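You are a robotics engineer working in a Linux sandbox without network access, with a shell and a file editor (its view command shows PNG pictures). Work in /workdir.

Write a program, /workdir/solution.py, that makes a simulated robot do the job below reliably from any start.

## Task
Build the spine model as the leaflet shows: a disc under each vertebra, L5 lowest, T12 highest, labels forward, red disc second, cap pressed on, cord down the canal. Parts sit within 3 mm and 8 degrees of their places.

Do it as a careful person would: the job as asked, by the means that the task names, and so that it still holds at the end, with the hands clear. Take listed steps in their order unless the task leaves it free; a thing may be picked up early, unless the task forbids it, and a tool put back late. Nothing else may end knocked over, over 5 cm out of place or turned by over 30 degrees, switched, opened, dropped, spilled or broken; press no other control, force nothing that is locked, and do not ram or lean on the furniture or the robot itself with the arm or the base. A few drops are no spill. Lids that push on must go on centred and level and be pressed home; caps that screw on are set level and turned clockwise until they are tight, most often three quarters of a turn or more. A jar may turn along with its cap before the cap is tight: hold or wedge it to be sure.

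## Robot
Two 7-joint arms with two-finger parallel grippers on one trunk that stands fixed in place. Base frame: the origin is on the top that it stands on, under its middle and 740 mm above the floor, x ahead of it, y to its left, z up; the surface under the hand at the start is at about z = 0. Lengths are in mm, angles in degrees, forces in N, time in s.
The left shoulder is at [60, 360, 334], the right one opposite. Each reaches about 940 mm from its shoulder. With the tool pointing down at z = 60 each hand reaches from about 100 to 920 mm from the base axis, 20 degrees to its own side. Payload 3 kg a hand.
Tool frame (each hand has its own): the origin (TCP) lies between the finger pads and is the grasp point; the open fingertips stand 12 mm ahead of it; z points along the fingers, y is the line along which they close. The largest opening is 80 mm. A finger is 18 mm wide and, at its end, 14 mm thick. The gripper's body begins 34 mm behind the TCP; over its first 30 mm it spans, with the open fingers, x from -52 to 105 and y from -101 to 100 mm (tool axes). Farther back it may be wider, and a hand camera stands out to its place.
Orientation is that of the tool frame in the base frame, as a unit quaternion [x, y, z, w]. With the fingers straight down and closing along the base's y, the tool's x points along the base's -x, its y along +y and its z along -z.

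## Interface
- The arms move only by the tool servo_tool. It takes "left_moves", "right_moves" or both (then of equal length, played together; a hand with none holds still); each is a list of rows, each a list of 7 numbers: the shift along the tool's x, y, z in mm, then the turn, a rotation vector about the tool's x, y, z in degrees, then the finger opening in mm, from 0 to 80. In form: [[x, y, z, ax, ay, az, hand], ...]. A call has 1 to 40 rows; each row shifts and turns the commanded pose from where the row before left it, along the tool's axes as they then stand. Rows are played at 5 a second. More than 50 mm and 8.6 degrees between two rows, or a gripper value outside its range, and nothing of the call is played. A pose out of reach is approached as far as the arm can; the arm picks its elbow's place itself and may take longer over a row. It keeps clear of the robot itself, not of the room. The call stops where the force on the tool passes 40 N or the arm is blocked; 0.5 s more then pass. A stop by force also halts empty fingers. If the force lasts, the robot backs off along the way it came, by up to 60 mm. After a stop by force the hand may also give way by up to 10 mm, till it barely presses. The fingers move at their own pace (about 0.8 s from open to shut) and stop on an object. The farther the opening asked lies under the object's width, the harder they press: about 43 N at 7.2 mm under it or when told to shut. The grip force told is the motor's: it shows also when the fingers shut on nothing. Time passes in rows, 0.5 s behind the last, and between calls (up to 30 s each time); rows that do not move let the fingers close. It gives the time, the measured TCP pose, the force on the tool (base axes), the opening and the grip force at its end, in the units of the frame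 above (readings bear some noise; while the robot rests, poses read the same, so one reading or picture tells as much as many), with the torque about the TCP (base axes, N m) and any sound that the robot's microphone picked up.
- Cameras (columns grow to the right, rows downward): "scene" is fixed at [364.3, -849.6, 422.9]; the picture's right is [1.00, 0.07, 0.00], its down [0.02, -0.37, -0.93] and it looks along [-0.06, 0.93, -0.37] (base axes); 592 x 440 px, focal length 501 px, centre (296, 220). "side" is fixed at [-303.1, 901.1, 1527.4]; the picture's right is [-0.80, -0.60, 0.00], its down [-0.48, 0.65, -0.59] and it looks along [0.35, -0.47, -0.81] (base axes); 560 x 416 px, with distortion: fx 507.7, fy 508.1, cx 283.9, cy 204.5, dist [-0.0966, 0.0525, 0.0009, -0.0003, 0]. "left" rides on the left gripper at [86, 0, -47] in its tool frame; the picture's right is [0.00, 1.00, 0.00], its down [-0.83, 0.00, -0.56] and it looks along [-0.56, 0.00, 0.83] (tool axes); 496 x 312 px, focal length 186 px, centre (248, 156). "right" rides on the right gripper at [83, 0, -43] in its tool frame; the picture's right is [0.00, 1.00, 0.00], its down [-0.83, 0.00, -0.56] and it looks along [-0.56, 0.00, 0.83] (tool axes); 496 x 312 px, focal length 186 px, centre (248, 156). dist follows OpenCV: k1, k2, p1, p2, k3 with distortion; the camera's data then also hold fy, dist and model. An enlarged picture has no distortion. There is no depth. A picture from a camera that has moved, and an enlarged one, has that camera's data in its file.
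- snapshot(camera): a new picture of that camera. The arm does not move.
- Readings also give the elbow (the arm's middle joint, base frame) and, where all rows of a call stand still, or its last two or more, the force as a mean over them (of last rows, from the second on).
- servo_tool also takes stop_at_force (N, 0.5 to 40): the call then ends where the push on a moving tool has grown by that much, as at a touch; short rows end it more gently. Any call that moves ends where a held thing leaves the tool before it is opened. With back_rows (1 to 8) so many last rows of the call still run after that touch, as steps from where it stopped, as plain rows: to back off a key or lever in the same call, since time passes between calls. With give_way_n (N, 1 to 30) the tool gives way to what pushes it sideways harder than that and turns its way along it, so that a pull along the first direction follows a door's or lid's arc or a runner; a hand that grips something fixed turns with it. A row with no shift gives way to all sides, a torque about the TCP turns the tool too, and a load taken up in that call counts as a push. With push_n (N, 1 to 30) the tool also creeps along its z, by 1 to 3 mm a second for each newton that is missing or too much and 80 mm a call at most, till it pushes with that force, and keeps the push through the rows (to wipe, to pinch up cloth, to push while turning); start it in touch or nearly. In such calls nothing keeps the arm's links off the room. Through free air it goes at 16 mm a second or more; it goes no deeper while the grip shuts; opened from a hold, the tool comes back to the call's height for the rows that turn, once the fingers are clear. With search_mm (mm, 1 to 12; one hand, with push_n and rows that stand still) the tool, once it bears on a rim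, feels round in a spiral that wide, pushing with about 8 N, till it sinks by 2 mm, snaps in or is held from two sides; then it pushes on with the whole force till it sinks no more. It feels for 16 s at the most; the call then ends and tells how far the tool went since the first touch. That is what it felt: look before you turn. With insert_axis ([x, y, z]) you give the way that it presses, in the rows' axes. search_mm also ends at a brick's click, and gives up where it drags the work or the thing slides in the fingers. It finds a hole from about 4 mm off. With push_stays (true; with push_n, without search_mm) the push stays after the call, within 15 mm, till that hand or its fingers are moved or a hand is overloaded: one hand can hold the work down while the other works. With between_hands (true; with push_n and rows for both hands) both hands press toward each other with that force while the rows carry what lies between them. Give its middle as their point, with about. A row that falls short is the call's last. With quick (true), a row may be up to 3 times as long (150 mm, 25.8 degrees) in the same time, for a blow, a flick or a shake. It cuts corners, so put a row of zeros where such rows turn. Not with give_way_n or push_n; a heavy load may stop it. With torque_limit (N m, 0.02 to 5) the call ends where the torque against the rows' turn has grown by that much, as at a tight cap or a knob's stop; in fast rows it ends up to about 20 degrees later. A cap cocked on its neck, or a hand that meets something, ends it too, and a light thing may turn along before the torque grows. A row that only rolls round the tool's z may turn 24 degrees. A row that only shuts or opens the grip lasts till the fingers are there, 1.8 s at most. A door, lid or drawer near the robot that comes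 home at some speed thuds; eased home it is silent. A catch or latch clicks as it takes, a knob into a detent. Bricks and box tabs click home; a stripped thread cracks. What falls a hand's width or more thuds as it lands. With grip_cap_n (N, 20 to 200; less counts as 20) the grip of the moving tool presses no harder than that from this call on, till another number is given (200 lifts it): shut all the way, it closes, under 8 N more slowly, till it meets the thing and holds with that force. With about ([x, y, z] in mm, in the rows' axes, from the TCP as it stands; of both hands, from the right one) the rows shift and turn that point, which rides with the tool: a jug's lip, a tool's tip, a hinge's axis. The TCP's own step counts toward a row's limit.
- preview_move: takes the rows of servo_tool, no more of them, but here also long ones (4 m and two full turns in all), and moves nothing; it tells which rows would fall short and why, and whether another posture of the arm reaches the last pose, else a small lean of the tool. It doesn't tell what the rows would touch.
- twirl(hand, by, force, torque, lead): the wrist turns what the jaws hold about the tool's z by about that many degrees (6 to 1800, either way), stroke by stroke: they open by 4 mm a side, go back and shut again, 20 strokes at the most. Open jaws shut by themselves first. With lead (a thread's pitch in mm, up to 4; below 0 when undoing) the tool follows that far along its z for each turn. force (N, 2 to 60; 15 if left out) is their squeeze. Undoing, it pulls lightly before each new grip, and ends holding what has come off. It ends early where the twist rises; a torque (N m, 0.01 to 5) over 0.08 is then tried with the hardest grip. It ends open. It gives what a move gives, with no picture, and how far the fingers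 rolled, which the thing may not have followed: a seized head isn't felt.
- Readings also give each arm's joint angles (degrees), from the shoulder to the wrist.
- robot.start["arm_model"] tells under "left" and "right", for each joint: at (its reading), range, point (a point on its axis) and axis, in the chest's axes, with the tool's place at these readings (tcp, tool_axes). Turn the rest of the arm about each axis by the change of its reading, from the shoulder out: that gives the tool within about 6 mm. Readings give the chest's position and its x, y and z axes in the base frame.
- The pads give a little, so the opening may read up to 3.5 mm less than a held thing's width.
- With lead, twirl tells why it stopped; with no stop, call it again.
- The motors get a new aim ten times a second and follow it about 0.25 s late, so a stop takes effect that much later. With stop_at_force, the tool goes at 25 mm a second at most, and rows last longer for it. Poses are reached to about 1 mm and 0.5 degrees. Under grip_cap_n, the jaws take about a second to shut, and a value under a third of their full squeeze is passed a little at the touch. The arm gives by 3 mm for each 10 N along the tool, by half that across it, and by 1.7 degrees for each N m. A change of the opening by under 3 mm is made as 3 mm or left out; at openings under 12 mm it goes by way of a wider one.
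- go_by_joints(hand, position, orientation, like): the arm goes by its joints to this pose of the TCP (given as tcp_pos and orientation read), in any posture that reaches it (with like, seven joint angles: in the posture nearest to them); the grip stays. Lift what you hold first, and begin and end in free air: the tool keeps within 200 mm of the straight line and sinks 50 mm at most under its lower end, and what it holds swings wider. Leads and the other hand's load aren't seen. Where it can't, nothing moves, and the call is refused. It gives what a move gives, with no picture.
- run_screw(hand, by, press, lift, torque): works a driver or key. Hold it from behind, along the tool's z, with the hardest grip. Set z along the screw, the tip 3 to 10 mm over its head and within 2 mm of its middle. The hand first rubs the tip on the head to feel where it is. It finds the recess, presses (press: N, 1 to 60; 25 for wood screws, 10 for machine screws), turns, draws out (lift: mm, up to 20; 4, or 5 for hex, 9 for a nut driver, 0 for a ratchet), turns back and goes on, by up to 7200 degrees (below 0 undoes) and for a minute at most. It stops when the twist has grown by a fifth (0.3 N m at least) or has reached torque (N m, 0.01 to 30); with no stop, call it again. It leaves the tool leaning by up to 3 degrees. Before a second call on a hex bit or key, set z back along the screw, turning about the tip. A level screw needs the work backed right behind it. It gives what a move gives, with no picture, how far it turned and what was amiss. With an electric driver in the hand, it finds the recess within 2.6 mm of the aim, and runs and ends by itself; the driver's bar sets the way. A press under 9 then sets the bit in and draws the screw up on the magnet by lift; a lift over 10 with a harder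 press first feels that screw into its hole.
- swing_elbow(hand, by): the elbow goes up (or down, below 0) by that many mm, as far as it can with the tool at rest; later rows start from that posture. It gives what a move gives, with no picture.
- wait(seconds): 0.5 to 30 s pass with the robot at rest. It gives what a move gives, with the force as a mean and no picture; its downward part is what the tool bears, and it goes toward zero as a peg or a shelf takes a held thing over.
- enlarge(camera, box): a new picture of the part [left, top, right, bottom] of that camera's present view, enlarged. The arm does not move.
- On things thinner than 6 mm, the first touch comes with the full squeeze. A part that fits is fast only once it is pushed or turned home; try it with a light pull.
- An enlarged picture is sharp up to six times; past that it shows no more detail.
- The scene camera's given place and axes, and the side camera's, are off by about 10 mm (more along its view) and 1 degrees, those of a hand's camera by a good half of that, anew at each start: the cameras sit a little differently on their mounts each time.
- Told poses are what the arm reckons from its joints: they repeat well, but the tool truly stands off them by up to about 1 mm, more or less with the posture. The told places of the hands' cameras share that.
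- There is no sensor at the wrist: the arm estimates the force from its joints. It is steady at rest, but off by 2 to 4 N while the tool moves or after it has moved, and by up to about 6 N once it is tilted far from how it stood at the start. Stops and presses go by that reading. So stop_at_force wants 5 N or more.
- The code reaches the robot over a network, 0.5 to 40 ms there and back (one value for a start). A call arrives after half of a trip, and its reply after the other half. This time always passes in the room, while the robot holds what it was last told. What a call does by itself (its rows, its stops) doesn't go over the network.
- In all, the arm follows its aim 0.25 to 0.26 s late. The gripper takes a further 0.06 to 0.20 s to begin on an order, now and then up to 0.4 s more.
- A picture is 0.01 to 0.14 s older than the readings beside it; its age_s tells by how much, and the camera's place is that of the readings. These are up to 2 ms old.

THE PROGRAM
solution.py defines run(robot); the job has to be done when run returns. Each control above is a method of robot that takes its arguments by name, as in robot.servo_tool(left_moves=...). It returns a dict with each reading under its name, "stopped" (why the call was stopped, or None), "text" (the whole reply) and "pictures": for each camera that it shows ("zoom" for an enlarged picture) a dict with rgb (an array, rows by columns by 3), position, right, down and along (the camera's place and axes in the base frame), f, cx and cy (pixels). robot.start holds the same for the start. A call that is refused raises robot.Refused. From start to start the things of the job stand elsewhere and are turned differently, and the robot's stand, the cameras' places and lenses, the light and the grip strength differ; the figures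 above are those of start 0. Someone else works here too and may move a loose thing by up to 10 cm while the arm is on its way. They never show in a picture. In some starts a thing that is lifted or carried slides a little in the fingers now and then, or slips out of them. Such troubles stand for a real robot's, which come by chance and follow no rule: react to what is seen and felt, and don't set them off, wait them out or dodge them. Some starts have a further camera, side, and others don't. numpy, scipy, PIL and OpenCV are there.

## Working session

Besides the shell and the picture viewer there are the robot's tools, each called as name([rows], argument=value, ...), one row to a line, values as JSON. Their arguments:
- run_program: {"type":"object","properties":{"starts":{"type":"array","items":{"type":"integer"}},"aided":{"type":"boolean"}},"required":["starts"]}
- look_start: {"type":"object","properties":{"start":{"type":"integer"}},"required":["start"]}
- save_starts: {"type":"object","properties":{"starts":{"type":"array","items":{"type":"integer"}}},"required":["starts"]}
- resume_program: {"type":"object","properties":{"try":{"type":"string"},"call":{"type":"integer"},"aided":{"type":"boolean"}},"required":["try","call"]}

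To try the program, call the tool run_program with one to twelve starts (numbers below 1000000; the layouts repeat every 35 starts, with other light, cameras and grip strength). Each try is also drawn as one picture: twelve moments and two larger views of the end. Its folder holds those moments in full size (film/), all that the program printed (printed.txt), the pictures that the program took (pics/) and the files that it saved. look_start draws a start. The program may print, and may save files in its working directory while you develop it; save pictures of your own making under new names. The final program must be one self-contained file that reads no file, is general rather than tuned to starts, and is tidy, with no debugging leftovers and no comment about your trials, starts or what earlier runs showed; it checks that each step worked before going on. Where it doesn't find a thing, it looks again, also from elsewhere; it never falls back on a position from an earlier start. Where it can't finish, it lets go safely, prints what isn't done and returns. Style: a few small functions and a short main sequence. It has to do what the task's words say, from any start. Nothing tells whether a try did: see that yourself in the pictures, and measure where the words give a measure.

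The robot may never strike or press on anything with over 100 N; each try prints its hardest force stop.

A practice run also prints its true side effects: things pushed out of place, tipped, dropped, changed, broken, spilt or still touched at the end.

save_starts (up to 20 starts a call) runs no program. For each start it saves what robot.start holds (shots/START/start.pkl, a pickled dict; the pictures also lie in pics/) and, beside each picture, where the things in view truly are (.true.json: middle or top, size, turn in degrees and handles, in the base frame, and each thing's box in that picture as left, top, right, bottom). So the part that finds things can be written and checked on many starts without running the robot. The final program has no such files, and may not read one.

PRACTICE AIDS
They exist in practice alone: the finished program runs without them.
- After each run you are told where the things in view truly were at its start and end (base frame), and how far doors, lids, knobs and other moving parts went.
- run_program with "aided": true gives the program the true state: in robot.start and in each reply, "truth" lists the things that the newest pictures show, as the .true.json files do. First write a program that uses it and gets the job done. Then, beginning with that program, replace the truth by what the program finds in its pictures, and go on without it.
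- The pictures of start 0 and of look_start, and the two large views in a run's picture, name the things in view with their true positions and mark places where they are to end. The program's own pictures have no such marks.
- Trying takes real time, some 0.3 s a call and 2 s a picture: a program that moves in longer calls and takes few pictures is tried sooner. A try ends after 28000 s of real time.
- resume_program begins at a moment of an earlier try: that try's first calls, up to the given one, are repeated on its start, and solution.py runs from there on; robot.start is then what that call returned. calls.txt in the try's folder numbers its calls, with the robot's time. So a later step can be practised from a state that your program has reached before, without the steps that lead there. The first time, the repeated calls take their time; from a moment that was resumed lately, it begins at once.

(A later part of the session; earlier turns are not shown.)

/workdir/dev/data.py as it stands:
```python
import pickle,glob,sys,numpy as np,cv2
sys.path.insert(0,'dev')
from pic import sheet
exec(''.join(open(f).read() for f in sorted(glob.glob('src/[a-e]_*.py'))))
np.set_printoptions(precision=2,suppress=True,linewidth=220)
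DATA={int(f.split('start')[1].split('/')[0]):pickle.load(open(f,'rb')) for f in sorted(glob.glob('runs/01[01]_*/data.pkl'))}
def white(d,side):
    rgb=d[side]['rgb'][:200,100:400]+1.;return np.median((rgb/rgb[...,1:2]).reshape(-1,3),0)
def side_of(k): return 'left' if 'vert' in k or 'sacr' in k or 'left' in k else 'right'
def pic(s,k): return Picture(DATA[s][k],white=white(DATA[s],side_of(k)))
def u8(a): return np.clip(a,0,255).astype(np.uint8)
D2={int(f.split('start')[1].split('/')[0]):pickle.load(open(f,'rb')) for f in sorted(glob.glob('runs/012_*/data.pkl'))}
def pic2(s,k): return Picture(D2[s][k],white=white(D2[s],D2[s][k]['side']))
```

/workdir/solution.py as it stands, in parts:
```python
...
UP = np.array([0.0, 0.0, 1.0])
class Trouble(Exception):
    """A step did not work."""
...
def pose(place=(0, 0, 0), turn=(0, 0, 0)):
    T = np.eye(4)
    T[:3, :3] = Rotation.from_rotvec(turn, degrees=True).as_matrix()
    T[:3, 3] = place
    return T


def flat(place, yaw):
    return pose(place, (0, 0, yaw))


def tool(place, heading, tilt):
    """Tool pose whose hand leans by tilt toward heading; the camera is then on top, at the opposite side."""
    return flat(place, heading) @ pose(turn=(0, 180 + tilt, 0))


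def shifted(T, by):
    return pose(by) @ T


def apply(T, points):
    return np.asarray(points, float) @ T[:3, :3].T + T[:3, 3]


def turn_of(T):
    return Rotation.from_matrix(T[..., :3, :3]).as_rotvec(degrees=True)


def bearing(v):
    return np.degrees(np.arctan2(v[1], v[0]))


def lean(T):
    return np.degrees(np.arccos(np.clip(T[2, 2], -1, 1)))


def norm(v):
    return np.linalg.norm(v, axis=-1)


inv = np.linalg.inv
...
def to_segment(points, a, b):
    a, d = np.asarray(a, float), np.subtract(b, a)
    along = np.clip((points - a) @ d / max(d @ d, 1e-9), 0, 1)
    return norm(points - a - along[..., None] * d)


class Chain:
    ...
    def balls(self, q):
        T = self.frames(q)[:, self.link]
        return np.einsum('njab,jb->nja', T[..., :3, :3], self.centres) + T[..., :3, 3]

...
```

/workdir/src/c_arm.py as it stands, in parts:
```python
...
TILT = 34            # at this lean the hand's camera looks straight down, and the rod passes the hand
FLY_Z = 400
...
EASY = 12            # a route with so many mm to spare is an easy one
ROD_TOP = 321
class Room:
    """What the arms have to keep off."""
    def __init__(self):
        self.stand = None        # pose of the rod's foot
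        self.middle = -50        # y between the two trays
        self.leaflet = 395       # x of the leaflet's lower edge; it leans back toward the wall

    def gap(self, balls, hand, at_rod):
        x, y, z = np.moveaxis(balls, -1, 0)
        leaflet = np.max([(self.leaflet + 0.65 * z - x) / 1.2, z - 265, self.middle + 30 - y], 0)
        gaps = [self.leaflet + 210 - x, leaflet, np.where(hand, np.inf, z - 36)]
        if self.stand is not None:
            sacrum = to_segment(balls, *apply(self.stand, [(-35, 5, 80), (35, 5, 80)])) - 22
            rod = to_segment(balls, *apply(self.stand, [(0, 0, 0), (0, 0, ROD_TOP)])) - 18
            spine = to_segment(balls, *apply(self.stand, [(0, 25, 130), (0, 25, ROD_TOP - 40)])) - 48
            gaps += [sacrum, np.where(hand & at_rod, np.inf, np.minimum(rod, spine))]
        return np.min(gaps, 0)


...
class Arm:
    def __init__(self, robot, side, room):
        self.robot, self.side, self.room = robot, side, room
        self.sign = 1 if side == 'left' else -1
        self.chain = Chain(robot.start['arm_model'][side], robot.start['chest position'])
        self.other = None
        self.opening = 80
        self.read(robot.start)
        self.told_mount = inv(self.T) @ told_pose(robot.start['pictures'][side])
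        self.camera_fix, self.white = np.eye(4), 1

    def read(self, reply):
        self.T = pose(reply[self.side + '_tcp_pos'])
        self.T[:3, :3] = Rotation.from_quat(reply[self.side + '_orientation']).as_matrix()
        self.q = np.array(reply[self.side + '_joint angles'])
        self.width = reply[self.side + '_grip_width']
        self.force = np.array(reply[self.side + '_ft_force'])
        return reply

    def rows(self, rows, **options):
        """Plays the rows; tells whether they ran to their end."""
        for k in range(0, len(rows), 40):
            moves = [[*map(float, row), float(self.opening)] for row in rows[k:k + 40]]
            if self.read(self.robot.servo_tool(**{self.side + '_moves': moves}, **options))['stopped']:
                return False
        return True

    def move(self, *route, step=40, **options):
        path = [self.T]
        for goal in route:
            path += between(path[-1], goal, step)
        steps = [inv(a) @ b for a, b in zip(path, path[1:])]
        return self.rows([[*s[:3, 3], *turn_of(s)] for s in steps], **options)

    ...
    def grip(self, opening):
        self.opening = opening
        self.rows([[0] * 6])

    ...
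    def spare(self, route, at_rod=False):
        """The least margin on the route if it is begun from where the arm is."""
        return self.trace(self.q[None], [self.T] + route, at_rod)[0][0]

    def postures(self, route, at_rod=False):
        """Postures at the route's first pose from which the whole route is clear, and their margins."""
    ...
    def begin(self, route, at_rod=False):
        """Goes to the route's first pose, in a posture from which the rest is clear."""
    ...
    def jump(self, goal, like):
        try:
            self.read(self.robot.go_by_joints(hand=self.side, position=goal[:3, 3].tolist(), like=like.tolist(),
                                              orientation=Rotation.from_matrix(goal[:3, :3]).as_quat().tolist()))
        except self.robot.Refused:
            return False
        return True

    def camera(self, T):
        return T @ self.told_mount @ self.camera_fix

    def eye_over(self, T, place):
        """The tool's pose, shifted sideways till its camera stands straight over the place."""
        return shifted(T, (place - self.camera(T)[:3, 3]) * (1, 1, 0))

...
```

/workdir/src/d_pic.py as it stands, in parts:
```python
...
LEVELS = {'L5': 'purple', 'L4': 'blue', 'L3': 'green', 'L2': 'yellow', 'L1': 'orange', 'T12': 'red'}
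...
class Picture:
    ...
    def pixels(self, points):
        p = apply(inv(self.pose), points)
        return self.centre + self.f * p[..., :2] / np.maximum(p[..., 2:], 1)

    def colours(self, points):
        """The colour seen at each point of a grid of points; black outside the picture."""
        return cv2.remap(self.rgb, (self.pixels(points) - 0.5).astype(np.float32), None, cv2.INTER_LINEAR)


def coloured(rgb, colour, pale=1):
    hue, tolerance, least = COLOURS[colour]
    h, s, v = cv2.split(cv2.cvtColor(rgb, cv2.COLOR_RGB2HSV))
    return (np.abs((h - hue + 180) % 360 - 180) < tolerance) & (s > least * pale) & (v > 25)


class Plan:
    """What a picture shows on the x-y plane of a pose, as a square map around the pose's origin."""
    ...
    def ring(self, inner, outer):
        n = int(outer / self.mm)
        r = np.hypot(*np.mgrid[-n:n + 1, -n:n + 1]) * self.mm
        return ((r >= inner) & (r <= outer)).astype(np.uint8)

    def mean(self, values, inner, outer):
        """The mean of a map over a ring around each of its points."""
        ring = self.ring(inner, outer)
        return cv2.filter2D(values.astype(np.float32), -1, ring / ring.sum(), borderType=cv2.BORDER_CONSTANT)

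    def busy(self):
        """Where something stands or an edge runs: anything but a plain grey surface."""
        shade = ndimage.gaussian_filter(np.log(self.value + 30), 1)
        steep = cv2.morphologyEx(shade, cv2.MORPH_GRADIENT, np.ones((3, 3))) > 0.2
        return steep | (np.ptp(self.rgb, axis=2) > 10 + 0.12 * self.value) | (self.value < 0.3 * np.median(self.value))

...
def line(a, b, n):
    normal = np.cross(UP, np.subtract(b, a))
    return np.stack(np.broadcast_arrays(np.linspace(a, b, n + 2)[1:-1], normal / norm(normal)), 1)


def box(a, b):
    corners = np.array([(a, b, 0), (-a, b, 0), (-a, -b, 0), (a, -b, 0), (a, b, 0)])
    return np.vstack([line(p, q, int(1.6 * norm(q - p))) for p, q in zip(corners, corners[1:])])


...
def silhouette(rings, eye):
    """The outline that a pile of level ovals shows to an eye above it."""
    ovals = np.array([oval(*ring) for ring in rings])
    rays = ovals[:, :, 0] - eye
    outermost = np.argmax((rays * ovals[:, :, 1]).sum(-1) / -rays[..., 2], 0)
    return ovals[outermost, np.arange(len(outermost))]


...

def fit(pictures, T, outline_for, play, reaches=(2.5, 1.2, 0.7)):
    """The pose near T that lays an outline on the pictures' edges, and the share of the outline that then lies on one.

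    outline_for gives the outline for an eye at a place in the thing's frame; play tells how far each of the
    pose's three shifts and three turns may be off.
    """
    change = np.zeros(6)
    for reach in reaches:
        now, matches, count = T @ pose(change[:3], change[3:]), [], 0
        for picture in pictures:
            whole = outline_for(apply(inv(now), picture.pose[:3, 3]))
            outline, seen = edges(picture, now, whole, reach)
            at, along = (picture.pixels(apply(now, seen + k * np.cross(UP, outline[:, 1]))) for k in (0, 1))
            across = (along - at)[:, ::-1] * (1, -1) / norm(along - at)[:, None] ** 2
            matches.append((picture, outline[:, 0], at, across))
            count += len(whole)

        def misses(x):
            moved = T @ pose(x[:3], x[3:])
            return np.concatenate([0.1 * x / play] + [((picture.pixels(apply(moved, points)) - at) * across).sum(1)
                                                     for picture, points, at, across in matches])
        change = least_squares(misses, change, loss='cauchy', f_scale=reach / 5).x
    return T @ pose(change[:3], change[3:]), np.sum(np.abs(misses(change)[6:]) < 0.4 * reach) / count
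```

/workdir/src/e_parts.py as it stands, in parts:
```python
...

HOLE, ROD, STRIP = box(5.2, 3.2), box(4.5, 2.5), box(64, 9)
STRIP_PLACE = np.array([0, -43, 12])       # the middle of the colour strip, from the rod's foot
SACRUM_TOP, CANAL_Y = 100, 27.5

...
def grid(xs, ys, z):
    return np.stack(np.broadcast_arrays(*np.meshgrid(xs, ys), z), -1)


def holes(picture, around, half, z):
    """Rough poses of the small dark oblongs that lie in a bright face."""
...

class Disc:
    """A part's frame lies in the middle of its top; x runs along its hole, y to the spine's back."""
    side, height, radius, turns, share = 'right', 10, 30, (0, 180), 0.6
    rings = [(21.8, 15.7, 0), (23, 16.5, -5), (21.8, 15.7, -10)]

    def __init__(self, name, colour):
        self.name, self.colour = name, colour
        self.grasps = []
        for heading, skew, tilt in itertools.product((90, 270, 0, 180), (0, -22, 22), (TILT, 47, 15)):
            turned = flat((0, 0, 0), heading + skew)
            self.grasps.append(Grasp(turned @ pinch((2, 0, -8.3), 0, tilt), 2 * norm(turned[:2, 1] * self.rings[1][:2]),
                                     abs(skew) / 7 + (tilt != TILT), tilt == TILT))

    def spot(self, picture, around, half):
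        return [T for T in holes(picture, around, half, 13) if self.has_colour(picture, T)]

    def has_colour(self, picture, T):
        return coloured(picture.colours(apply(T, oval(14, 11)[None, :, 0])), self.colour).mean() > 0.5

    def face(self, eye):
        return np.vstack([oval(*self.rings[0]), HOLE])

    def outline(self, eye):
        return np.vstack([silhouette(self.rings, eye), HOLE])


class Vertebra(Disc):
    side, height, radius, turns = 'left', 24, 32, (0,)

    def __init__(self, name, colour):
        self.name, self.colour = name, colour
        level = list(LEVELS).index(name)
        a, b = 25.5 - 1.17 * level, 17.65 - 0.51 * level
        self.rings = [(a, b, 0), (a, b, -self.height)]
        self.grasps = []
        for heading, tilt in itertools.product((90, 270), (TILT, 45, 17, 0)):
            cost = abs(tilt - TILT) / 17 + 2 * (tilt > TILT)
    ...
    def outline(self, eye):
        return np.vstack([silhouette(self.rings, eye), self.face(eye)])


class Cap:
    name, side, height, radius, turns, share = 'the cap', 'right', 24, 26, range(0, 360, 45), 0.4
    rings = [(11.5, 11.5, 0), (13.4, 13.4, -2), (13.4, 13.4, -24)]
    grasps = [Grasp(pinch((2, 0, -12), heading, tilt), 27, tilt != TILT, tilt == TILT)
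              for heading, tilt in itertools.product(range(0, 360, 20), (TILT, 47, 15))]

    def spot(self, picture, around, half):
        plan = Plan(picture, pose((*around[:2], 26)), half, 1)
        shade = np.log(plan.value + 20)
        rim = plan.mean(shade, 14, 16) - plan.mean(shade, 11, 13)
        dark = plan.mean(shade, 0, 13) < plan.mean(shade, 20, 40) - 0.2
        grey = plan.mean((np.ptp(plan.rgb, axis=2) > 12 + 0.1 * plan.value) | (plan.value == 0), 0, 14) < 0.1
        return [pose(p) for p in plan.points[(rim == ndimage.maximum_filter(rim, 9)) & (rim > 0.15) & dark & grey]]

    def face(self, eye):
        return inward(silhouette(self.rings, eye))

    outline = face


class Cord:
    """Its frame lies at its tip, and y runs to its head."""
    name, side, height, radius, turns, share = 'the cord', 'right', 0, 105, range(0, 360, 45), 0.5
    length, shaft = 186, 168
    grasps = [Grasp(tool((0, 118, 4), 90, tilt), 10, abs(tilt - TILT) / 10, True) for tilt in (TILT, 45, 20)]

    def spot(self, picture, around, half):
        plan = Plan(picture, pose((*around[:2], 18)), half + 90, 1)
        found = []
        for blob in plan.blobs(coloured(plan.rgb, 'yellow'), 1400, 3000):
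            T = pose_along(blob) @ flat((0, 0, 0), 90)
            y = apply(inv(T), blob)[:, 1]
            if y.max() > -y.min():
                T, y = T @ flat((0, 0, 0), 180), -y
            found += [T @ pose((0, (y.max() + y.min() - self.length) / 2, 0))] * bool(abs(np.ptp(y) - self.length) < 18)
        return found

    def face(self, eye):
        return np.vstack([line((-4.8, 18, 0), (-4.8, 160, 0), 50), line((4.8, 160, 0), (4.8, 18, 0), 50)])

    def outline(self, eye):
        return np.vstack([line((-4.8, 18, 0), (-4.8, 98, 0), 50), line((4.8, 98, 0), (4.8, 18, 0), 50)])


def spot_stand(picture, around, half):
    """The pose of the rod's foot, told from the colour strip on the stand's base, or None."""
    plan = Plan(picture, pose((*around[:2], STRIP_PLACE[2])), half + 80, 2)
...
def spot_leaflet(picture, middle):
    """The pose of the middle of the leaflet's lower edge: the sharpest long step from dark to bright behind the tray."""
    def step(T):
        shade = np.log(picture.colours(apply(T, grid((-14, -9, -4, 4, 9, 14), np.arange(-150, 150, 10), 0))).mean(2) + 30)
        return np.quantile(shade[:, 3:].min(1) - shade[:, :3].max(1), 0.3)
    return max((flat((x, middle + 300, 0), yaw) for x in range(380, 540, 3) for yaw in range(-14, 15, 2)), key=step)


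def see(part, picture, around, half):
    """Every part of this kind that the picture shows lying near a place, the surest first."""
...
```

View /workdir/pics/a.png

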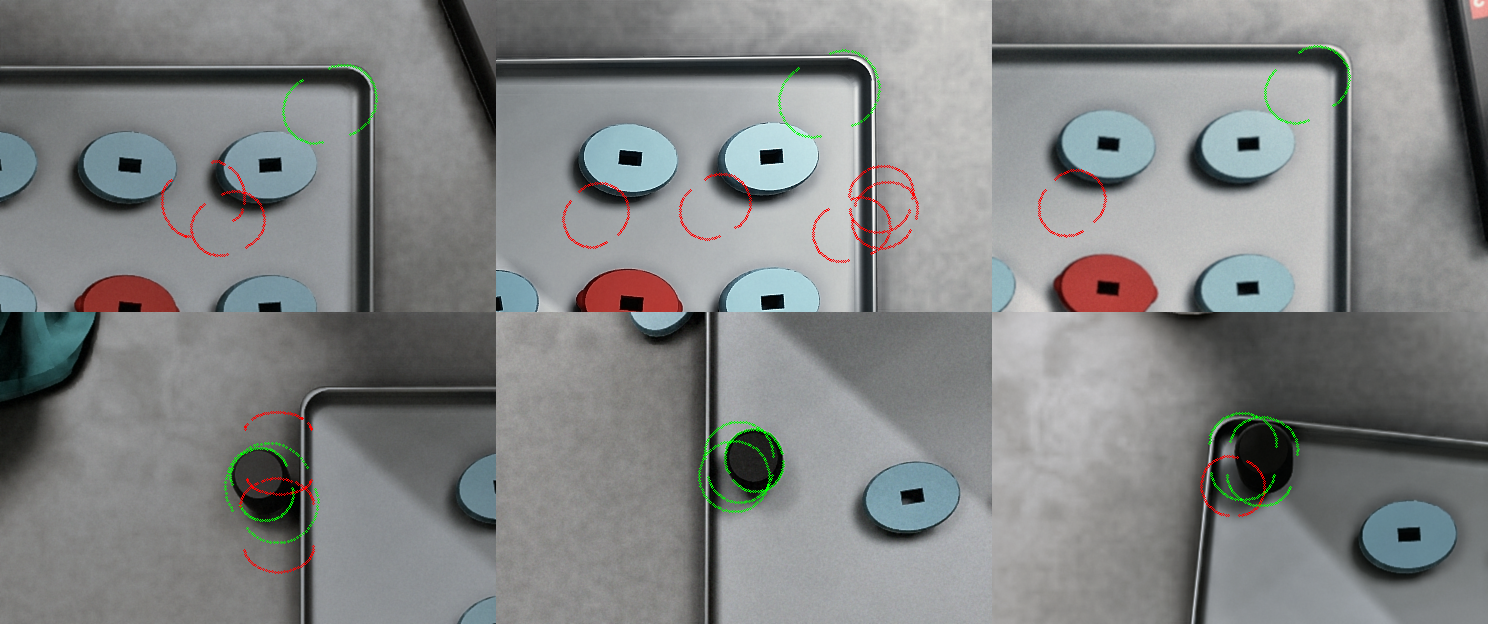

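```bash
cd /workdir && python - <<'E'
s=open('src/d_pic.py').read()
a=s.index("        def misses(x):");
s=s[:a]+'''        def misses(x):
            moved = T @ pose(x[:3], x[3:])
            return np.concatenate([((picture.pixels(apply(moved, points)) - at) * across).sum(1)
                                   for picture, points, at, across in matches]) * 5 / reach
        change = least_squares(lambda x: np.append(2 * x / play, tamed(misses(x))), change, ftol=1e-4).x
    return T @ pose(change[:3], change[3:]), np.sum(np.abs(misses(change)) < 2) / count


'''
s=s.replace('''def fit(pictures''','''def tamed(misses):
    """Misses over 1 count for little more than 1."""
    return misses / (1 + misses ** 2) ** 0.4


def fit(pictures''')
open('src/d_pic.py','w').write(s)
s=open('src/e_parts.py').read()
s=s.replace("        dark = plan.mean(shade, 0, 13) < plan.mean(shade, 20, 40) - 0.2\n","        dark = cv2.dilate(cv2.blur(plan.value, (3, 3)), plan.ring(0, 8)) < 0.7 * plan.mean(plan.value, 20, 45)\n")
s=s.replace("range(0, 360, 45), 0.4","range(0, 360, 45), 0.33")
s=s.replace("for x in range(380, 540, 3)","for x in range(350, 540, 3)").replace("box(64, 9)","box(64.5, 9.3)")
open('src/e_parts.py','w').write(s)
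E
python dev/v6.py | sed "s/'stand [lr][^']*'//g" | cut -c1-200
cat > src/f_job.py <<'E'
# ---------------------------------------------------------------- finding and taking

HOVER = 45
UPRIGHT = pose(turn=(90, 0, 0))


def set_white(arm):
    """Takes the camera's colour cast from the grey table under it."""
    arm.white = 1
    rgb = Plan(arm.picture(), pose(arm.camera(arm.T)[:3, 3] * (1, 1, 0) - (80, 0, 0)), 180, 4).rgb.reshape(-1, 3)
    arm.white = np.median(rgb / rgb[:, 1:2], 0)


def park(arm):
    """Brings the arm home, in a posture that leaves the other arm room at the rod."""
    arm.begin([arm.home()])
    if arm.room.stand is not None:
        q, least = arm.postures([arm.home()])
        q = np.vstack([arm.q, q[least > min(2 * EASY, least.max() - 1)]])
        rod = apply(arm.room.stand, [(0, 0, 250), (0, 0, 550)])
        room = np.minimum((to_segment(arm.chain.balls(q), *rod) - arm.chain.radii).min(1), 190)
        best = np.argmax(room - 0.05 * norm(q - arm.q))
        if room[best] > room[0] + 8:
            arm.jump(arm.home(), q[best])
        note('park', arm.side, room[0], room[best], arm.q)  #D


def find_stand(arm):
    room = arm.room
    for x, y in itertools.product((310, 250, 380), (0, 110, -90)):
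        view = tool((x, room.middle + y, FLY_Z + 20), 0, TILT)
        if arm.spare([view]) > 0 and arm.move(view):
            below = arm.camera(view)[:3, 3] * (1, 1, 0)
            stand = spot_stand(arm.picture(below, 200), below, 220)
            if stand is not None and arm.spare([arm.eye_over(view, stand[:3, 3])]) > 0:
                arm.move(arm.eye_over(view, stand[:3, 3]))
                stand = spot_stand(arm.picture(stand[:3, 3], 110), stand[:3, 3], 60)
            if stand is not None:
                room.stand = stand
                note('stand', stand[:2, 3], bearing(stand[:, 0]))  #D
                return park(arm)
    raise Trouble('the stand is not to be seen')


def find(arm, part):
    """The pose of such a part, looked for tile by tile from high up, first where it was last seen."""
    home = arm.home()
    tray = np.array([300, home[1, 3] - 110 * arm.sign, 15])
    near = arm.room.seen.get(part.name, tray)
    for shift, reach in (((0, 0, 0), 1), ((-30, -200 * arm.sign, 0), 2), ((60, 100 * arm.sign, 0), 2)):
        view = shifted(home, shift)
        arm.begin([view])
        tiles = grid(np.arange(-reach, reach + 1) * 130, np.arange(-reach, reach + 1) * 190, 0).reshape(-1, 3) + tray
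        for tile in [near, *sorted(tiles, key=lambda tile: norm(tile - near))]:
            found = [T for T in see(part, arm.picture(tile, 115), tile, 160) if norm((T - arm.room.stand)[:2, 3]) > 30]
            if found:
                return min(found, key=lambda T: norm(T[:3, 3] - near) // 25)
    raise Trouble(f'{part.name} is not to be seen')


def calibrate(arm, part):
    """Finds how the camera truly sits on the hand, from views of one part from many sides."""
    T, views = find(arm, part), []
    points = part.face(None)[::6, 0]

    def misses(x):
        for picture, _ in views:
            picture.pose = picture.told @ pose(x[:3], x[3:6])
        moved = apply(T @ pose(x[6:9], x[9:]), points)
        return np.concatenate([x / (8, 8, 8, 0.6, 0.6, 0.6, 20, 20, 5, 2, 2, 5)] + [
            np.ravel(picture.pixels(moved) - seen) * picture.pose[2, 3] / picture.f / 0.5 for picture, seen in views])

    x = np.zeros(12)
    for offset, heading, tilt in (((0, -120, 280), 0, TILT), ((0, 120, 280), 0, TILT), ((0, 0, 110), 55, TILT),
                                  ((0, 0, 110), 55, 55), ((20, 0, 100), 0, 10), ((0, 0, 100), -55, 8),
                                  ((0, 0, 110), -55, 55), ((-20, 0, 110), 0, 52), ((0, 0, 60), 0, TILT),
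                                  ((60, -50, 60), 0, TILT), ((60, 50, 60), 0, TILT)):
        now = T @ pose(x[6:9], x[9:])
        view = tool(now[:3, 3] + offset, heading, tilt)
        if arm.spare([view, arm.home()]) > 5 and arm.move(view):
            picture = arm.picture(now[:3, 3], 42)
            for hole in holes(picture, now[:3, 3], 30, now[2, 3]):
                seen, share = fit([picture], shifted(now, (hole - now)[:3, 3]), part.face, (3, 3, 8, 1, 1, 3))
                note('cal', offset, heading, tilt, share)  #D
                if share > part.share:
                    views.append((picture, picture.pixels(apply(seen, points))))
                    x = least_squares(misses, x).x
                    arm.camera_fix = pose(x[:3], x[3:6])
    note('calibrated', arm.side, len(views), x[:6], (T @ pose(x[6:9], x[9:]))[:3, 3], x[9:], misses(x)[12:].std() * 0.5)  #D
    arm.move(arm.home())
    if len(views) < 6:
        raise Trouble(f'the {arm.side} camera has too few views of {part.name}')


def table_route(arm, part, T, grasp):
    """From home by way of a look straight down at the part to the grasp."""
    goal = T @ grasp.pose
    hover = shifted(goal, HOVER * UP)
    return [arm.home(goal), arm.eye_over(hover, apply(T, part.middle)), hover, goal]


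def rod_route(arm, part, turn, held):
    """From home by way of a look straight down at the rod to the part's entry and its release."""
    stand = arm.room.stand
    entry = part.entry(stand, turn) @ inv(held)
    above = shifted(entry, part.headroom * UP)
    look = arm.eye_over(part.out_of_sight(above, held), stand[:3, 3])
    return [arm.home(entry), look, above, entry, shifted(entry, -part.guided * UP)]


def best_turn(arm, part, held):
    """The way round in which the arm most easily mounts the part as it is held, and that ease."""
    eases = {}
    for turn in sorted(part.turns, key=lambda turn: norm(turn_of(inv(arm.T) @ rod_route(arm, part, turn, held)[0]))):
        eases[turn] = arm.ease(rod_route(arm, part, turn, held), at_rod=True)
        if eases[turn] >= EASY:
            break
    return max(eases.items(), key=lambda item: item[1])


def clutter(picture, T, grasp):
    """The share of the place of the worse placed open finger that is taken by something else."""
    goal = T @ grasp.pose
    tips = goal @ pose((-5, 0, 12))
    plan = Plan(picture, flat((*tips[:2, 3], max(tips[2, 3], 12)), bearing(goal[:, 1])), 50, 0.5)
    x, y, _ = np.abs(apply(inv(flat(tips[:3, 3], bearing(goal[:, 1]))), plan.points)).transpose(2, 0, 1)
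    finger = (y < 11) & (np.abs(x - grasp.width / 2 - 12) < 8)
    taken = plan.busy() if tips[2, 3] < 13 else plan.tinted()
    return max(half.sum() for half in np.array_split(taken & finger, 2, 1)) / finger.sum() * 2


def choose_grasp(arm, part, T, picture, failed):
    """The best grasp of the part where it lies, and whether the part can be mounted in it."""
    costs = [grasp.cost + 9 * failed.count(k) + (0 if picture is None else 20 * max(0, clutter(picture, T, grasp) - 0.1))
             for k, grasp in enumerate(part.grasps)]
    best = (-np.inf, None, False)
    for k in np.argsort(costs, kind='stable'):
        grasp = part.grasps[k]
        if EASY - costs[k] - 7 * (not grasp.mounts) <= best[0]:
            continue
        ease = min(EASY, arm.ease(table_route(arm, part, T, grasp)))
        if ease > 0:
            rod_ease = best_turn(arm, part, inv(grasp.pose))[1] if grasp.mounts else -1
            best = max(best, (ease - costs[k] - 7, k, False))
            if rod_ease > 0:
                best = max(best, (ease - costs[k] - max(0, EASY - rod_ease) / 2, k, True))
    if best[1] is None:
        raise Trouble(f'{part.name} is out of reach')
    note('grasp', part.name, T[:3, 3], bearing(T[:, 0]), best, costs[best[1]], describe(part.grasps[best[1]].pose))  #D
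    return best[1:]


def look_closely(arm, part, T):
    """The part that lies near the pose, and the picture that shows it."""
    middle = apply(T, part.middle)
    picture = arm.picture(middle, part.span)
    found = [seen for seen in see(part, picture, middle, 40) if norm(apply(seen, part.middle) - middle) < 20]
    if not found:
        raise Trouble(f'{part.name} is no longer where it was')
    return part.turned_like(found[0], T), picture


def pick(arm, part, T, grasp, picture):
    """Takes the part from the pose at which the camera looks down on it; gives its pose in the tool's frame."""
    arm.move(shifted(T @ grasp.pose, HOVER * UP))
    T, share = fit([picture, arm.picture(apply(T, part.middle), part.radius)], T, part.face, part.play)
    note('pick', T[:3, 3], turn_of(flat((0, 0, 0), -bearing(T[:, 0])) @ T)[:2], bearing(T[:, 0]), share)  #D
    T = part.settled(T)
    goal = T @ grasp.pose
    if share < 0.8 * part.share or not arm.move(shifted(goal, 22 * UP), goal, step=3, stop_at_force=8):
        raise Trouble(f'the fingers did not get down to {part.name}')
    if norm((goal - arm.T)[:3, 3]) > 3:
        raise Trouble(f'the arm fell short of {part.name}')
    held = inv(arm.T) @ T
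    arm.grip(0)
    note('grip', arm.width, grasp.width, (arm.T - goal)[:3, 3])  #D
    if abs(arm.width - grasp.width + 1.5) > 4.5:
        arm.grip(grasp.width + 8)
        raise Trouble(f'the grip on {part.name} is wrong')
    arm.rise(HOVER, step=15)
    arm.load = held
    arm.move(arm.home(goal))
    check_hold(arm, part)


def check_hold(arm, part):
    if arm.width < 3:
        arm.load = None
        raise Trouble(f'{part.name} slipped out of the fingers')


def free_places(arm, radius):
    """Places on the table or the tray with nothing on them, the nearest to the arm's home first."""
    room, picture = arm.room, arm.picture()
    plan = Plan(picture, pose((380, room.middle + 200 * arm.sign, 2)), 400, 2.5)
    clear = ndimage.distance_transform_edt(~plan.busy()) * plan.mm
    places, clear = plan.points[::12, ::12].reshape(-1, 3), clear[::12, ::12].ravel()
    good = (clear > radius) & (np.abs(places[:, 0] - 410) < 140) & (np.abs(places[:, 1] - room.middle) < 450)
    return sorted(places[good], key=lambda place: norm(place - (380, room.middle + 280 * arm.sign, 0)))


def set_down(arm, part, grasp, places):
    """Lays the held part on a free place, turned so that it can be taken from there for mounting."""
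    mounting = max((g for g in part.grasps if g.mounts and g.cost < 1.5),
                   key=lambda g: min(EASY, best_turn(arm, part, inv(g.pose))[1]) - 2 * g.cost)
    yaw = bearing((arm.T @ arm.load)[:, 0])
    for place, turn in itertools.product(places[:60:2], (0, 30, -30, 60, -60, 90, -90, 120, -120, 150, -150, 180)):
        T = flat(place + part.lying * UP, yaw + turn)
        route = table_route(arm, part, T, grasp._replace(pose=inv(arm.load)))
        if arm.ease(table_route(arm, part, T, mounting)) > EASY and arm.ease(route) > EASY / 2:
            break
    else:
        raise Trouble(f'there is no free place to turn {part.name} on')
    note('set down', place, yaw + turn, len(places))  #D
    arm.begin(route)
    arm.move(route[2], shifted(route[3], 10 * UP))
    check_hold(arm, part)
    arm.rise(-14, step=1.5, stop_at_force=6)
    arm.grip(grasp.width + 10)
    arm.load = None
    arm.room.seen[part.name] = place
    arm.move(route[2], route[0])


def take(arm, part, failed):
    """Ends with the part held so that it can be mounted. Grasps that go wrong are added to failed."""
    for _ in range(4):
        T, picture, chosen = find(arm, part), None, None
        places = free_places(arm, part.span - 10)
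        for _ in range(4):
            arm.room.seen[part.name] = apply(T, part.middle)
            k, mounts = choose_grasp(arm, part, T, picture, failed)
            if k == chosen:
                break
            chosen, grasp = k, part.grasps[k]
            route = table_route(arm, part, T, grasp)
            arm.opening = min(80, grasp.width + part.clearance)
            arm.move(arm.home(arm.T))
            arm.begin(route)
            arm.move(route[1])
            T, picture = look_closely(arm, part, T)
        failed.append(chosen)
        pick(arm, part, T, grasp, picture)
        failed.clear()
        if mounts:
            return
        set_down(arm, part, grasp, places)
    raise Trouble(f'{part.name} could not be taken the right way round')


# ---------------------------------------------------------------- mounting

def locate_rod(arm):
    """Measures the stand anew, with the camera straight over the rod."""
    room = arm.room
    for _ in range(3):
        stand = spot_stand(arm.picture(room.stand[:3, 3], 90), room.stand[:3, 3], 40)
        if stand is None:
            raise Trouble('the stand is no longer where it was')
        room.stand = stand
        if norm((arm.camera(arm.T) - stand)[:2, 3]) < 2:
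            break
        arm.move(arm.eye_over(arm.T, stand[:3, 3]))
    top = stand @ pose(ROD_TOP * UP)
    top, share = fit([arm.picture(top[:3, 3], 5)], top, lambda eye: ROD, (2, 2, 3, 0.001, 0.001, 1), (2, 1, 0.4))
    note('rod', stand[:2, 3], bearing(stand[:, 0]), (inv(stand) @ top)[:3, 3], turn_of(inv(stand) @ top)[2], share)  #D
    if share > 0.5:
        room.stand = flat(top[:3, 3] * (1, 1, 0), bearing(top[:, 0]))


def measure_load(arm, part):
    """Measures how the part lies in the fingers."""
    check_hold(arm, part)
    T = arm.T @ arm.load
    picture = arm.picture(apply(T, part.middle), part.radius)
    seen, share = fit([picture], T, part.outline, (2, 2, 1, 2, 2, 5), (3, 1.5, 0.7))
    note('load', (inv(T) @ seen)[:3, 3], turn_of(inv(T) @ seen), share, arm.width)  #D
    arm.load = inv(arm.T) @ seen


def line_up(arm, goal):
    """Comes down to the goal in steps that take out the arm's sideways error."""
    arm.move(shifted(goal, 6 * UP))
    for height in (3, 0, 0, 0):
        miss = (shifted(goal, height * UP) - arm.T)[:3, 3]
        if norm(miss[:2]) > 0.3 or abs(miss[2]) > 1:
            arm.move(shifted(arm.T, miss * (0.6, 0.6, 1)))


def thread(arm, part):
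    """Brings the held part over the rod, feels it onto it, leads it down and lets it go."""
    turn = best_turn(arm, part, arm.load)[0]
    route = rod_route(arm, part, turn, arm.load)
    arm.begin(route, at_rod=True)
    arm.move(route[1])
    check_hold(arm, part)
    locate_rod(arm)
    arm.move(rod_route(arm, part, turn, arm.load)[2])
    measure_load(arm, part)
    _, _, above, entry, _ = rod_route(arm, part, turn, arm.load)
    line_up(arm, shifted(entry, 4 * UP))
    note('lined up', (arm.T - entry)[:3, 3], turn_of(arm.T @ inv(entry)))  #D
    arm.rows([[0] * 6] * 2, push_n=5, search_mm=3, insert_axis=(-arm.T[2, :3]).tolist())
    note('sunk', (arm.T - entry)[:3, 3], arm.force, arm.width)  #D
    arm.grip(arm.width + 12)
    arm.load = None
    arm.move(shifted(arm.T, (above - arm.T)[2, 3] * UP), step=20)
    arm.picture(apply(arm.room.stand, (0, 0, part.top)), 75)  #D
    arm.move(route[0])


E
python - <<'E'
s=open('/workdir/src/c_arm.py').read()
s=s.replace("""        self.leaflet = 395       # x of the leaflet's lower edge; it leans back toward the wall
""","""        self.leaflet = pose((440, 400, 0))       # the middle of its lower edge; it leans back toward the wall
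        self.seen = {}           # where each part was last seen
""")
s=s.replace("""        leaflet = np.max([(self.leaflet + 0.65 * z - x) / 1.2, z - 265, self.middle + 30 - y], 0)
        gaps = [self.leaflet + 210 - x, leaflet,""","""        behind = apply(inv(self.leaflet), balls)[..., 0]
        leaflet = np.max([(0.62 * z - 8 - behind) / 1.2, z - 268, self.middle + 30 - y], 0)
        gaps = [np.clip(self.leaflet[0, 3] + 210, 600, 650) - x, leaflet,""")
s=s.replace("        self.opening = 80\n","        self.opening = 80\n        self.load = None         # the pose of the held part in the tool's frame\n")
open('/workdir/src/c_arm.py','w').write(s)
s=open('/workdir/src/d_pic.py').read()
s=s.replace('''    def busy(self):''','''    def tinted(self):
        return np.ptp(self.rgb, axis=2) > 10 + 0.12 * self.value

    def busy(self):''').replace("steep | (np.ptp(self.rgb, axis=2) > 10 + 0.12 * self.value) |","steep | self.tinted() |")
open('/workdir/src/d_pic.py','w').write(s)
s=open('/workdir/src/e_parts.py').read()
s=s.replace('''class Disc:
    """A part's frame lies in the middle of its top; x runs along its hole, y to the spine's back."""
    side, height, radius, turns, share = 'right', 10, 30, (0, 180), 0.6
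''','''class Part:
    """A part's frame lies in the middle of its top; x runs along its hole, y to the spine's back."""
    side = 'right'                   # the arm that handles it
    middle = (0, 0, 0)
    radius, span = 31, 55            # of a picture of its outline, and of one of all of it with the fingers' places
    share = 0.6                      # so much of its outline has to be seen
    play = (2, 2, 4, 3, 3, 5)
    clearance = 7                    # the fingers open so much wider than it is
    turns = range(0, 360, 45)        # the ways round in which it may be mounted
    headroom, guided = 22, 76        # it is brought in this far over its entry, and led down this far under it

    def settled(self, T):
        """The measured pose, laid level on the table or the tray's floor if it nearly lies so."""
        floor = min((0, TRAY_FLOOR), key=lambda z: abs(z + self.lying - T[2, 3]))
        rise = T[2, 3] - floor - self.lying
        return flat(T[:3, 3] - 0.6 * rise * UP, bearing(T[:, 0])) if abs(rise) < 2 and lean(T) < 3 else T

    def turned_like(self, T, other):
        return T

    def entry(self, stand, turn):
        return stand @ flat((ROD_TOP + self.height) * UP, turn)

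    def out_of_sight(self, T, held):
        """The tool's pose, turned so that the held part leaves the view straight down free."""
        return T


class Disc(Part):
    height = lying = 10
    turns = (0, 180)
''')
s=s.replace('''    def has_colour(self, picture, T):
        return coloured(picture.colours(apply(T, oval''','''    def turned_like(self, T, other):
        return min((T @ flat((0, 0, 0), turn) for turn in self.turns), key=lambda U: norm(turn_of(inv(other) @ U)))

    def has_colour(self, picture, T):
        return coloured(picture.colours(apply(T, oval''')
s=s.replace("    side, height, radius, turns = 'left', 24, 32, (0,)\n","    height = lying = 24\n    side, span, clearance, turns = 'left', 76, 12, (0,)\n")
s=s.replace('''        return np.vstack([silhouette(self.rings, eye), self.face(eye)])
''','''        return np.vstack([silhouette(self.rings, eye), self.face(eye)])

    def out_of_sight(self, T, held):
        process_ahead = held[0, 1] > 0
        return shifted(T @ pose(turn=(0, 10 - (180 - lean(T)), 0)), 15 * UP) if process_ahead else T
''')
s=s.replace("class Cap:\n    name, side, height, radius, turns, share = 'the cap', 'right', 24, 26, range(0, 360, 45), 0.33\n","class Cap(Part):\n    height = lying = 24\n    name, share, clearance, play = 'the cap', 0.33, 10, (2, 2, 3, 0.5, 0.5, 0.1)\n")
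s=s.replace("(np.ptp(plan.rgb, axis=2) > 12 + 0.1 * plan.value)","plan.tinted()")
s=s.replace("class Cord:","class Cord(Part):").replace("    name, side, height, radius, turns, share = 'the cord', 'right', 0, 105, range(0, 360, 45), 0.5\n    length, shaft = 186, 168\n",
"    name, middle, radius, span, share, clearance, play = 'the cord', (0, 85, 0), 105, 115, 0.5, 16, (2, 0.1, 4, 1, 0.01, 5)\n    length, shaft, lying, headroom = 186, 168, 14, 55\n")
s=s.replace('''line((4.8, 98, 0), (4.8, 18, 0), 50)])
''','''line((4.8, 98, 0), (4.8, 18, 0), 50)])

    def entry(self, stand, turn):
        return stand @ flat((0, CANAL_Y, self.top), turn) @ pose(turn=(90, 0, 0))
''')
s=s.replace("SACRUM_TOP, CANAL_Y = 100, 27.5","SACRUM_TOP, CANAL_Y, TRAY_FLOOR = 100, 27.5, 4")
open('/workdir/src/e_parts.py','w').write(s)
E
cat > dev/hook.py <<'E'
# ---- dev hook
import time as _time, traceback as _tb
np.set_printoptions(precision=2, suppress=True, linewidth=200)
_log = open('log.txt', 'w'); _state = dict(n=0, t=0, truth=None)
def note(*a):
    print(f"[{_state['n']} {_state['t']:.0f}s]", *[round(float(v), 2) if isinstance(v, (float, np.floating)) else
          tuple(round(float(u), 1) for u in v) if isinstance(v, tuple) else v for v in a], file=_log, flush=True)
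def describe(G):
    return f'y{G[1, 3]:.0f} h{bearing(-G[:, 0]):.0f} t{180 - lean(G):.0f}'
class _Robot:
    def __init__(s, r): s.r = r; s.start = r.start; s.Refused = r.Refused
    def __getattr__(s, name):
        def call(**k):
            try: out = getattr(s.r, name)(**k)
            except s.Refused as e:
                _state['n'] += 1; note('REFUSED', name, str(e)[:150]); raise
            _state['n'] += 1; _state['t'] = out.get('t', _state['t']); _state['truth'] = out.get('truth', _state['truth'])
            extra = [l for l in out['text'].split('\n') if 'heard' in l or 'search' in l.lower() or 'touch' in l.lower()]
            if out.get('stopped') or extra: note('  !', name, out.get('stopped'), *[e[:260] for e in extra])
            return out
        return call
_run = run
def run(robot):
    t0 = _time.process_time()
    try: _run(_Robot(robot))
    except Exception: _tb.print_exc(); note(_tb.format_exc())
    note('cpu', _time.process_time() - t0)
E
cat > dev/main1.py <<'E'
def stack():
    parts, top = [], SACRUM_TOP
    for name, colour in LEVELS.items():
        disc = Disc('the red disc', 'red') if name == 'L4' else Disc('a blue disc', 'sky')
        for part in (disc, Vertebra(name, colour)):
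            part.top = top = top + part.height
            parts.append(part)
    return parts
def run(robot):
    room=Room();L,R=Arm(robot,'left',room),Arm(robot,'right',room);L.other=R;R.other=L;arms=dict(left=L,right=R)
    for A in (R,L): A.move(shifted(A.T,(-20,0,FLY_Z-A.T[2,3])),A.home());set_white(A)
    find_stand(L);room.middle=room.stand[1,3];park(R);park(L)
    room.leaflet=spot_leaflet(L.picture(),room.middle);note('leaflet',room.leaflet[:2,3],bearing(room.leaflet[:,0]))
    parts=stack()
    for A in (R,L): set_white(A)
    calibrate(R,parts[2]);park(R);calibrate(L,parts[1]);park(L)
    for part in parts:
        A=arms[part.side];note('==',part.name)
        take(A,part,[]);thread(A,part);park(A)
E
cat src/[a-f]_*.py dev/main1.py dev/hook.py > solution.py; python -c "
import ast;ast.parse(open('solution.py').read())"
```

```text
1 leaf (np.float64(470.0), 2) ['MISS spinal disc1', 'MISS bulging disc3', 'cap [array([-3., 11.])]', ]
31 leaf (np.float64(380.0), -2) ['cap [array([ 7., -3.])]']
32 leaf (np.float64(476.0), 4) ['cap [array([2., 0.])]']
5 leaf (np.float64(449.0), 0) ['cap [array([0., 5.])]']
6 leaf (np.float64(497.0), 0) ['cap [array([1., 2.])]', , ]
8 leaf (np.float64(467.0), -2) ['cap [array([-3., -8.])]', ]
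13 leaf (np.float64(467.0), 0) ['cap [array([6., 1.]), array([15.,  9.])]', ]
16 leaf (np.float64(431.0), 2) ['cap [array([7., 7.]), array([16., 13.])]']
2 leaf (np.float64(446.0), -2) ['MISS spinal disc1', 'MISS blue-tipped vertebra4', 'yaw yellow-tipped vertebra8 -4', 'MISS orange-tipped vertebra10', 'yaw red-tipped vertebra12 -5', 'cap [array([-5., 
27 leaf (np.float64(479.0), 4) ['cap [array([-5., -1.])]']
34 leaf (np.float64(443.0), 4) ['cap [array([-4.,  5.])]', , ]
2 [4.51 1.07] 1.502150882803953 [np.float64(64.51184577946218), np.float64(9.764237455923604)] 0.07622385025024414 449.0
27 [1.04 3.36] 0.3718092316760437 [np.float64(63.990665236606915), np.float64(9.435522685905436)] 0.07168698310852051 479.0
28 [0.72 4.09] -0.3138688028212946 [np.float64(63.751527485553176), np.float64(9.634351657035452)] 0.07426285743713379 464.0
```

run_program(starts=[0])

```text
start 0: the program ran to its end; ended at 271 s after 197 calls; force stops 0; side effects: vertebra l4 is still touched; picture: runs/013_start0/film.png
truly, at the start (base frame, mm): sacrum stand middle [296.0, 68.0, 161.0], turned 27.0 degrees; spinal disc middle [233.0, -272.0, 9.0], turned -81.0 degrees; purple-tipped vertebra middle [357.0, 361.0, 20.0], turned -85.0 degrees; bulging disc middle [301.0, -206.0, 9.0], turned -96.0 degrees; blue-tipped vertebra middle [251.0, 458.0, 20.0], turned -94.0 degrees; spinal disc middle [233.0, -140.0, 9.0], turned -86.0 degrees; green-tipped vertebra middle [357.0, 259.0, 20.0], turned -90.0 degrees; spinal disc middle [301.0, -272.0, 9.0], turned -81.0 degrees; yellow-tipped vertebra middle [250.0, 362.0, 20.0], turned -85.0 degrees; spinal disc middle [233.0, -206.0, 9.0], turned -96.0 degrees; orange-tipped vertebra middle [359.0, 457.0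, 20.0], turned -94.0 degrees; spinal disc middle [301.0, -140.0, 9.0], turned -86.0 degrees; red-tipped vertebra middle [250.0, 260.0, 20.0], turned -90.0 degrees; spinal cord rod middle [381.0, -228.0, 18.0], turned 180.0 degrees; end cap middle [231.0, -391.0, 12.0], turned -87.0 degrees; health booklet middle [684.0, 274.0, 388.0], turned -90.0 degrees
truly, at the end (base frame, mm): sacrum stand middle [295.0, 67.0, 161.0], turned 26.0 degrees; spinal disc middle [233.0, -272.0, 9.0], turned -81.0 degrees; purple-tipped vertebra middle [288.0, 81.0, 116.0], turned 27.0 degrees; bulging disc middle [300.0, 58.0, 129.0], turned -153.0 degrees; blue-tipped vertebra middle [415.0, 478.0, 392.0], turned -94.0 degrees; spinal disc middle [233.0, -140.0, 9.0], turned -86.0 degrees; green-tipped vertebra middle [357.0, 260.0, 20.0], turned -88.0 degrees; spinal disc middle [336.0, 228.0, 21.0], turned 29.0 degrees; yellow-tipped vertebra middle [250.0, 362.0, 20.0], turned -85.0 degrees; spinal disc middle [233.0, -206.0, 9.0], turned -96.0 degrees; orange-tipped vertebra middle [359.0, 457.0, 20.0], turned -94.0 degrees; spinal disc middle [301.0, -140.0, 9.0], turned -86.0 degrees; red-tipped vertebra middle [250.0, 260.0, 20.0], turned -90.0 degrees; spinal cord rod middle [381.0, -228.0, 18.0], turned 180.0 degrees; end cap middle [231.0, -391.0, 12.0], turned -87.0 degrees; health booklet middle [684.0, 274.0, 388.0], turned -90.0 degrees
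Traceback (most recent call last):
  File "solution.py", line 1014, in run
    try: _run(_Robot(robot))
         ~~~~^^^^^^^^^^^^^^^
  File "solution.py", line 989, in run
    take(A,part,[]);thread(A,part);park(A)
                    ~~~~~~^^^^^^^^
  File "solution.py", line 953, in thread
    arm.begin(route, at_rod=True)
    ~~~~~~~~~^^^^^^^^^^^^^^^^^^^^
  File "solution.py", line 276, in begin
    raise Trouble(f'the {self.side} arm finds no clear way')
<run_path>.Trouble: the left arm finds no clear way
```

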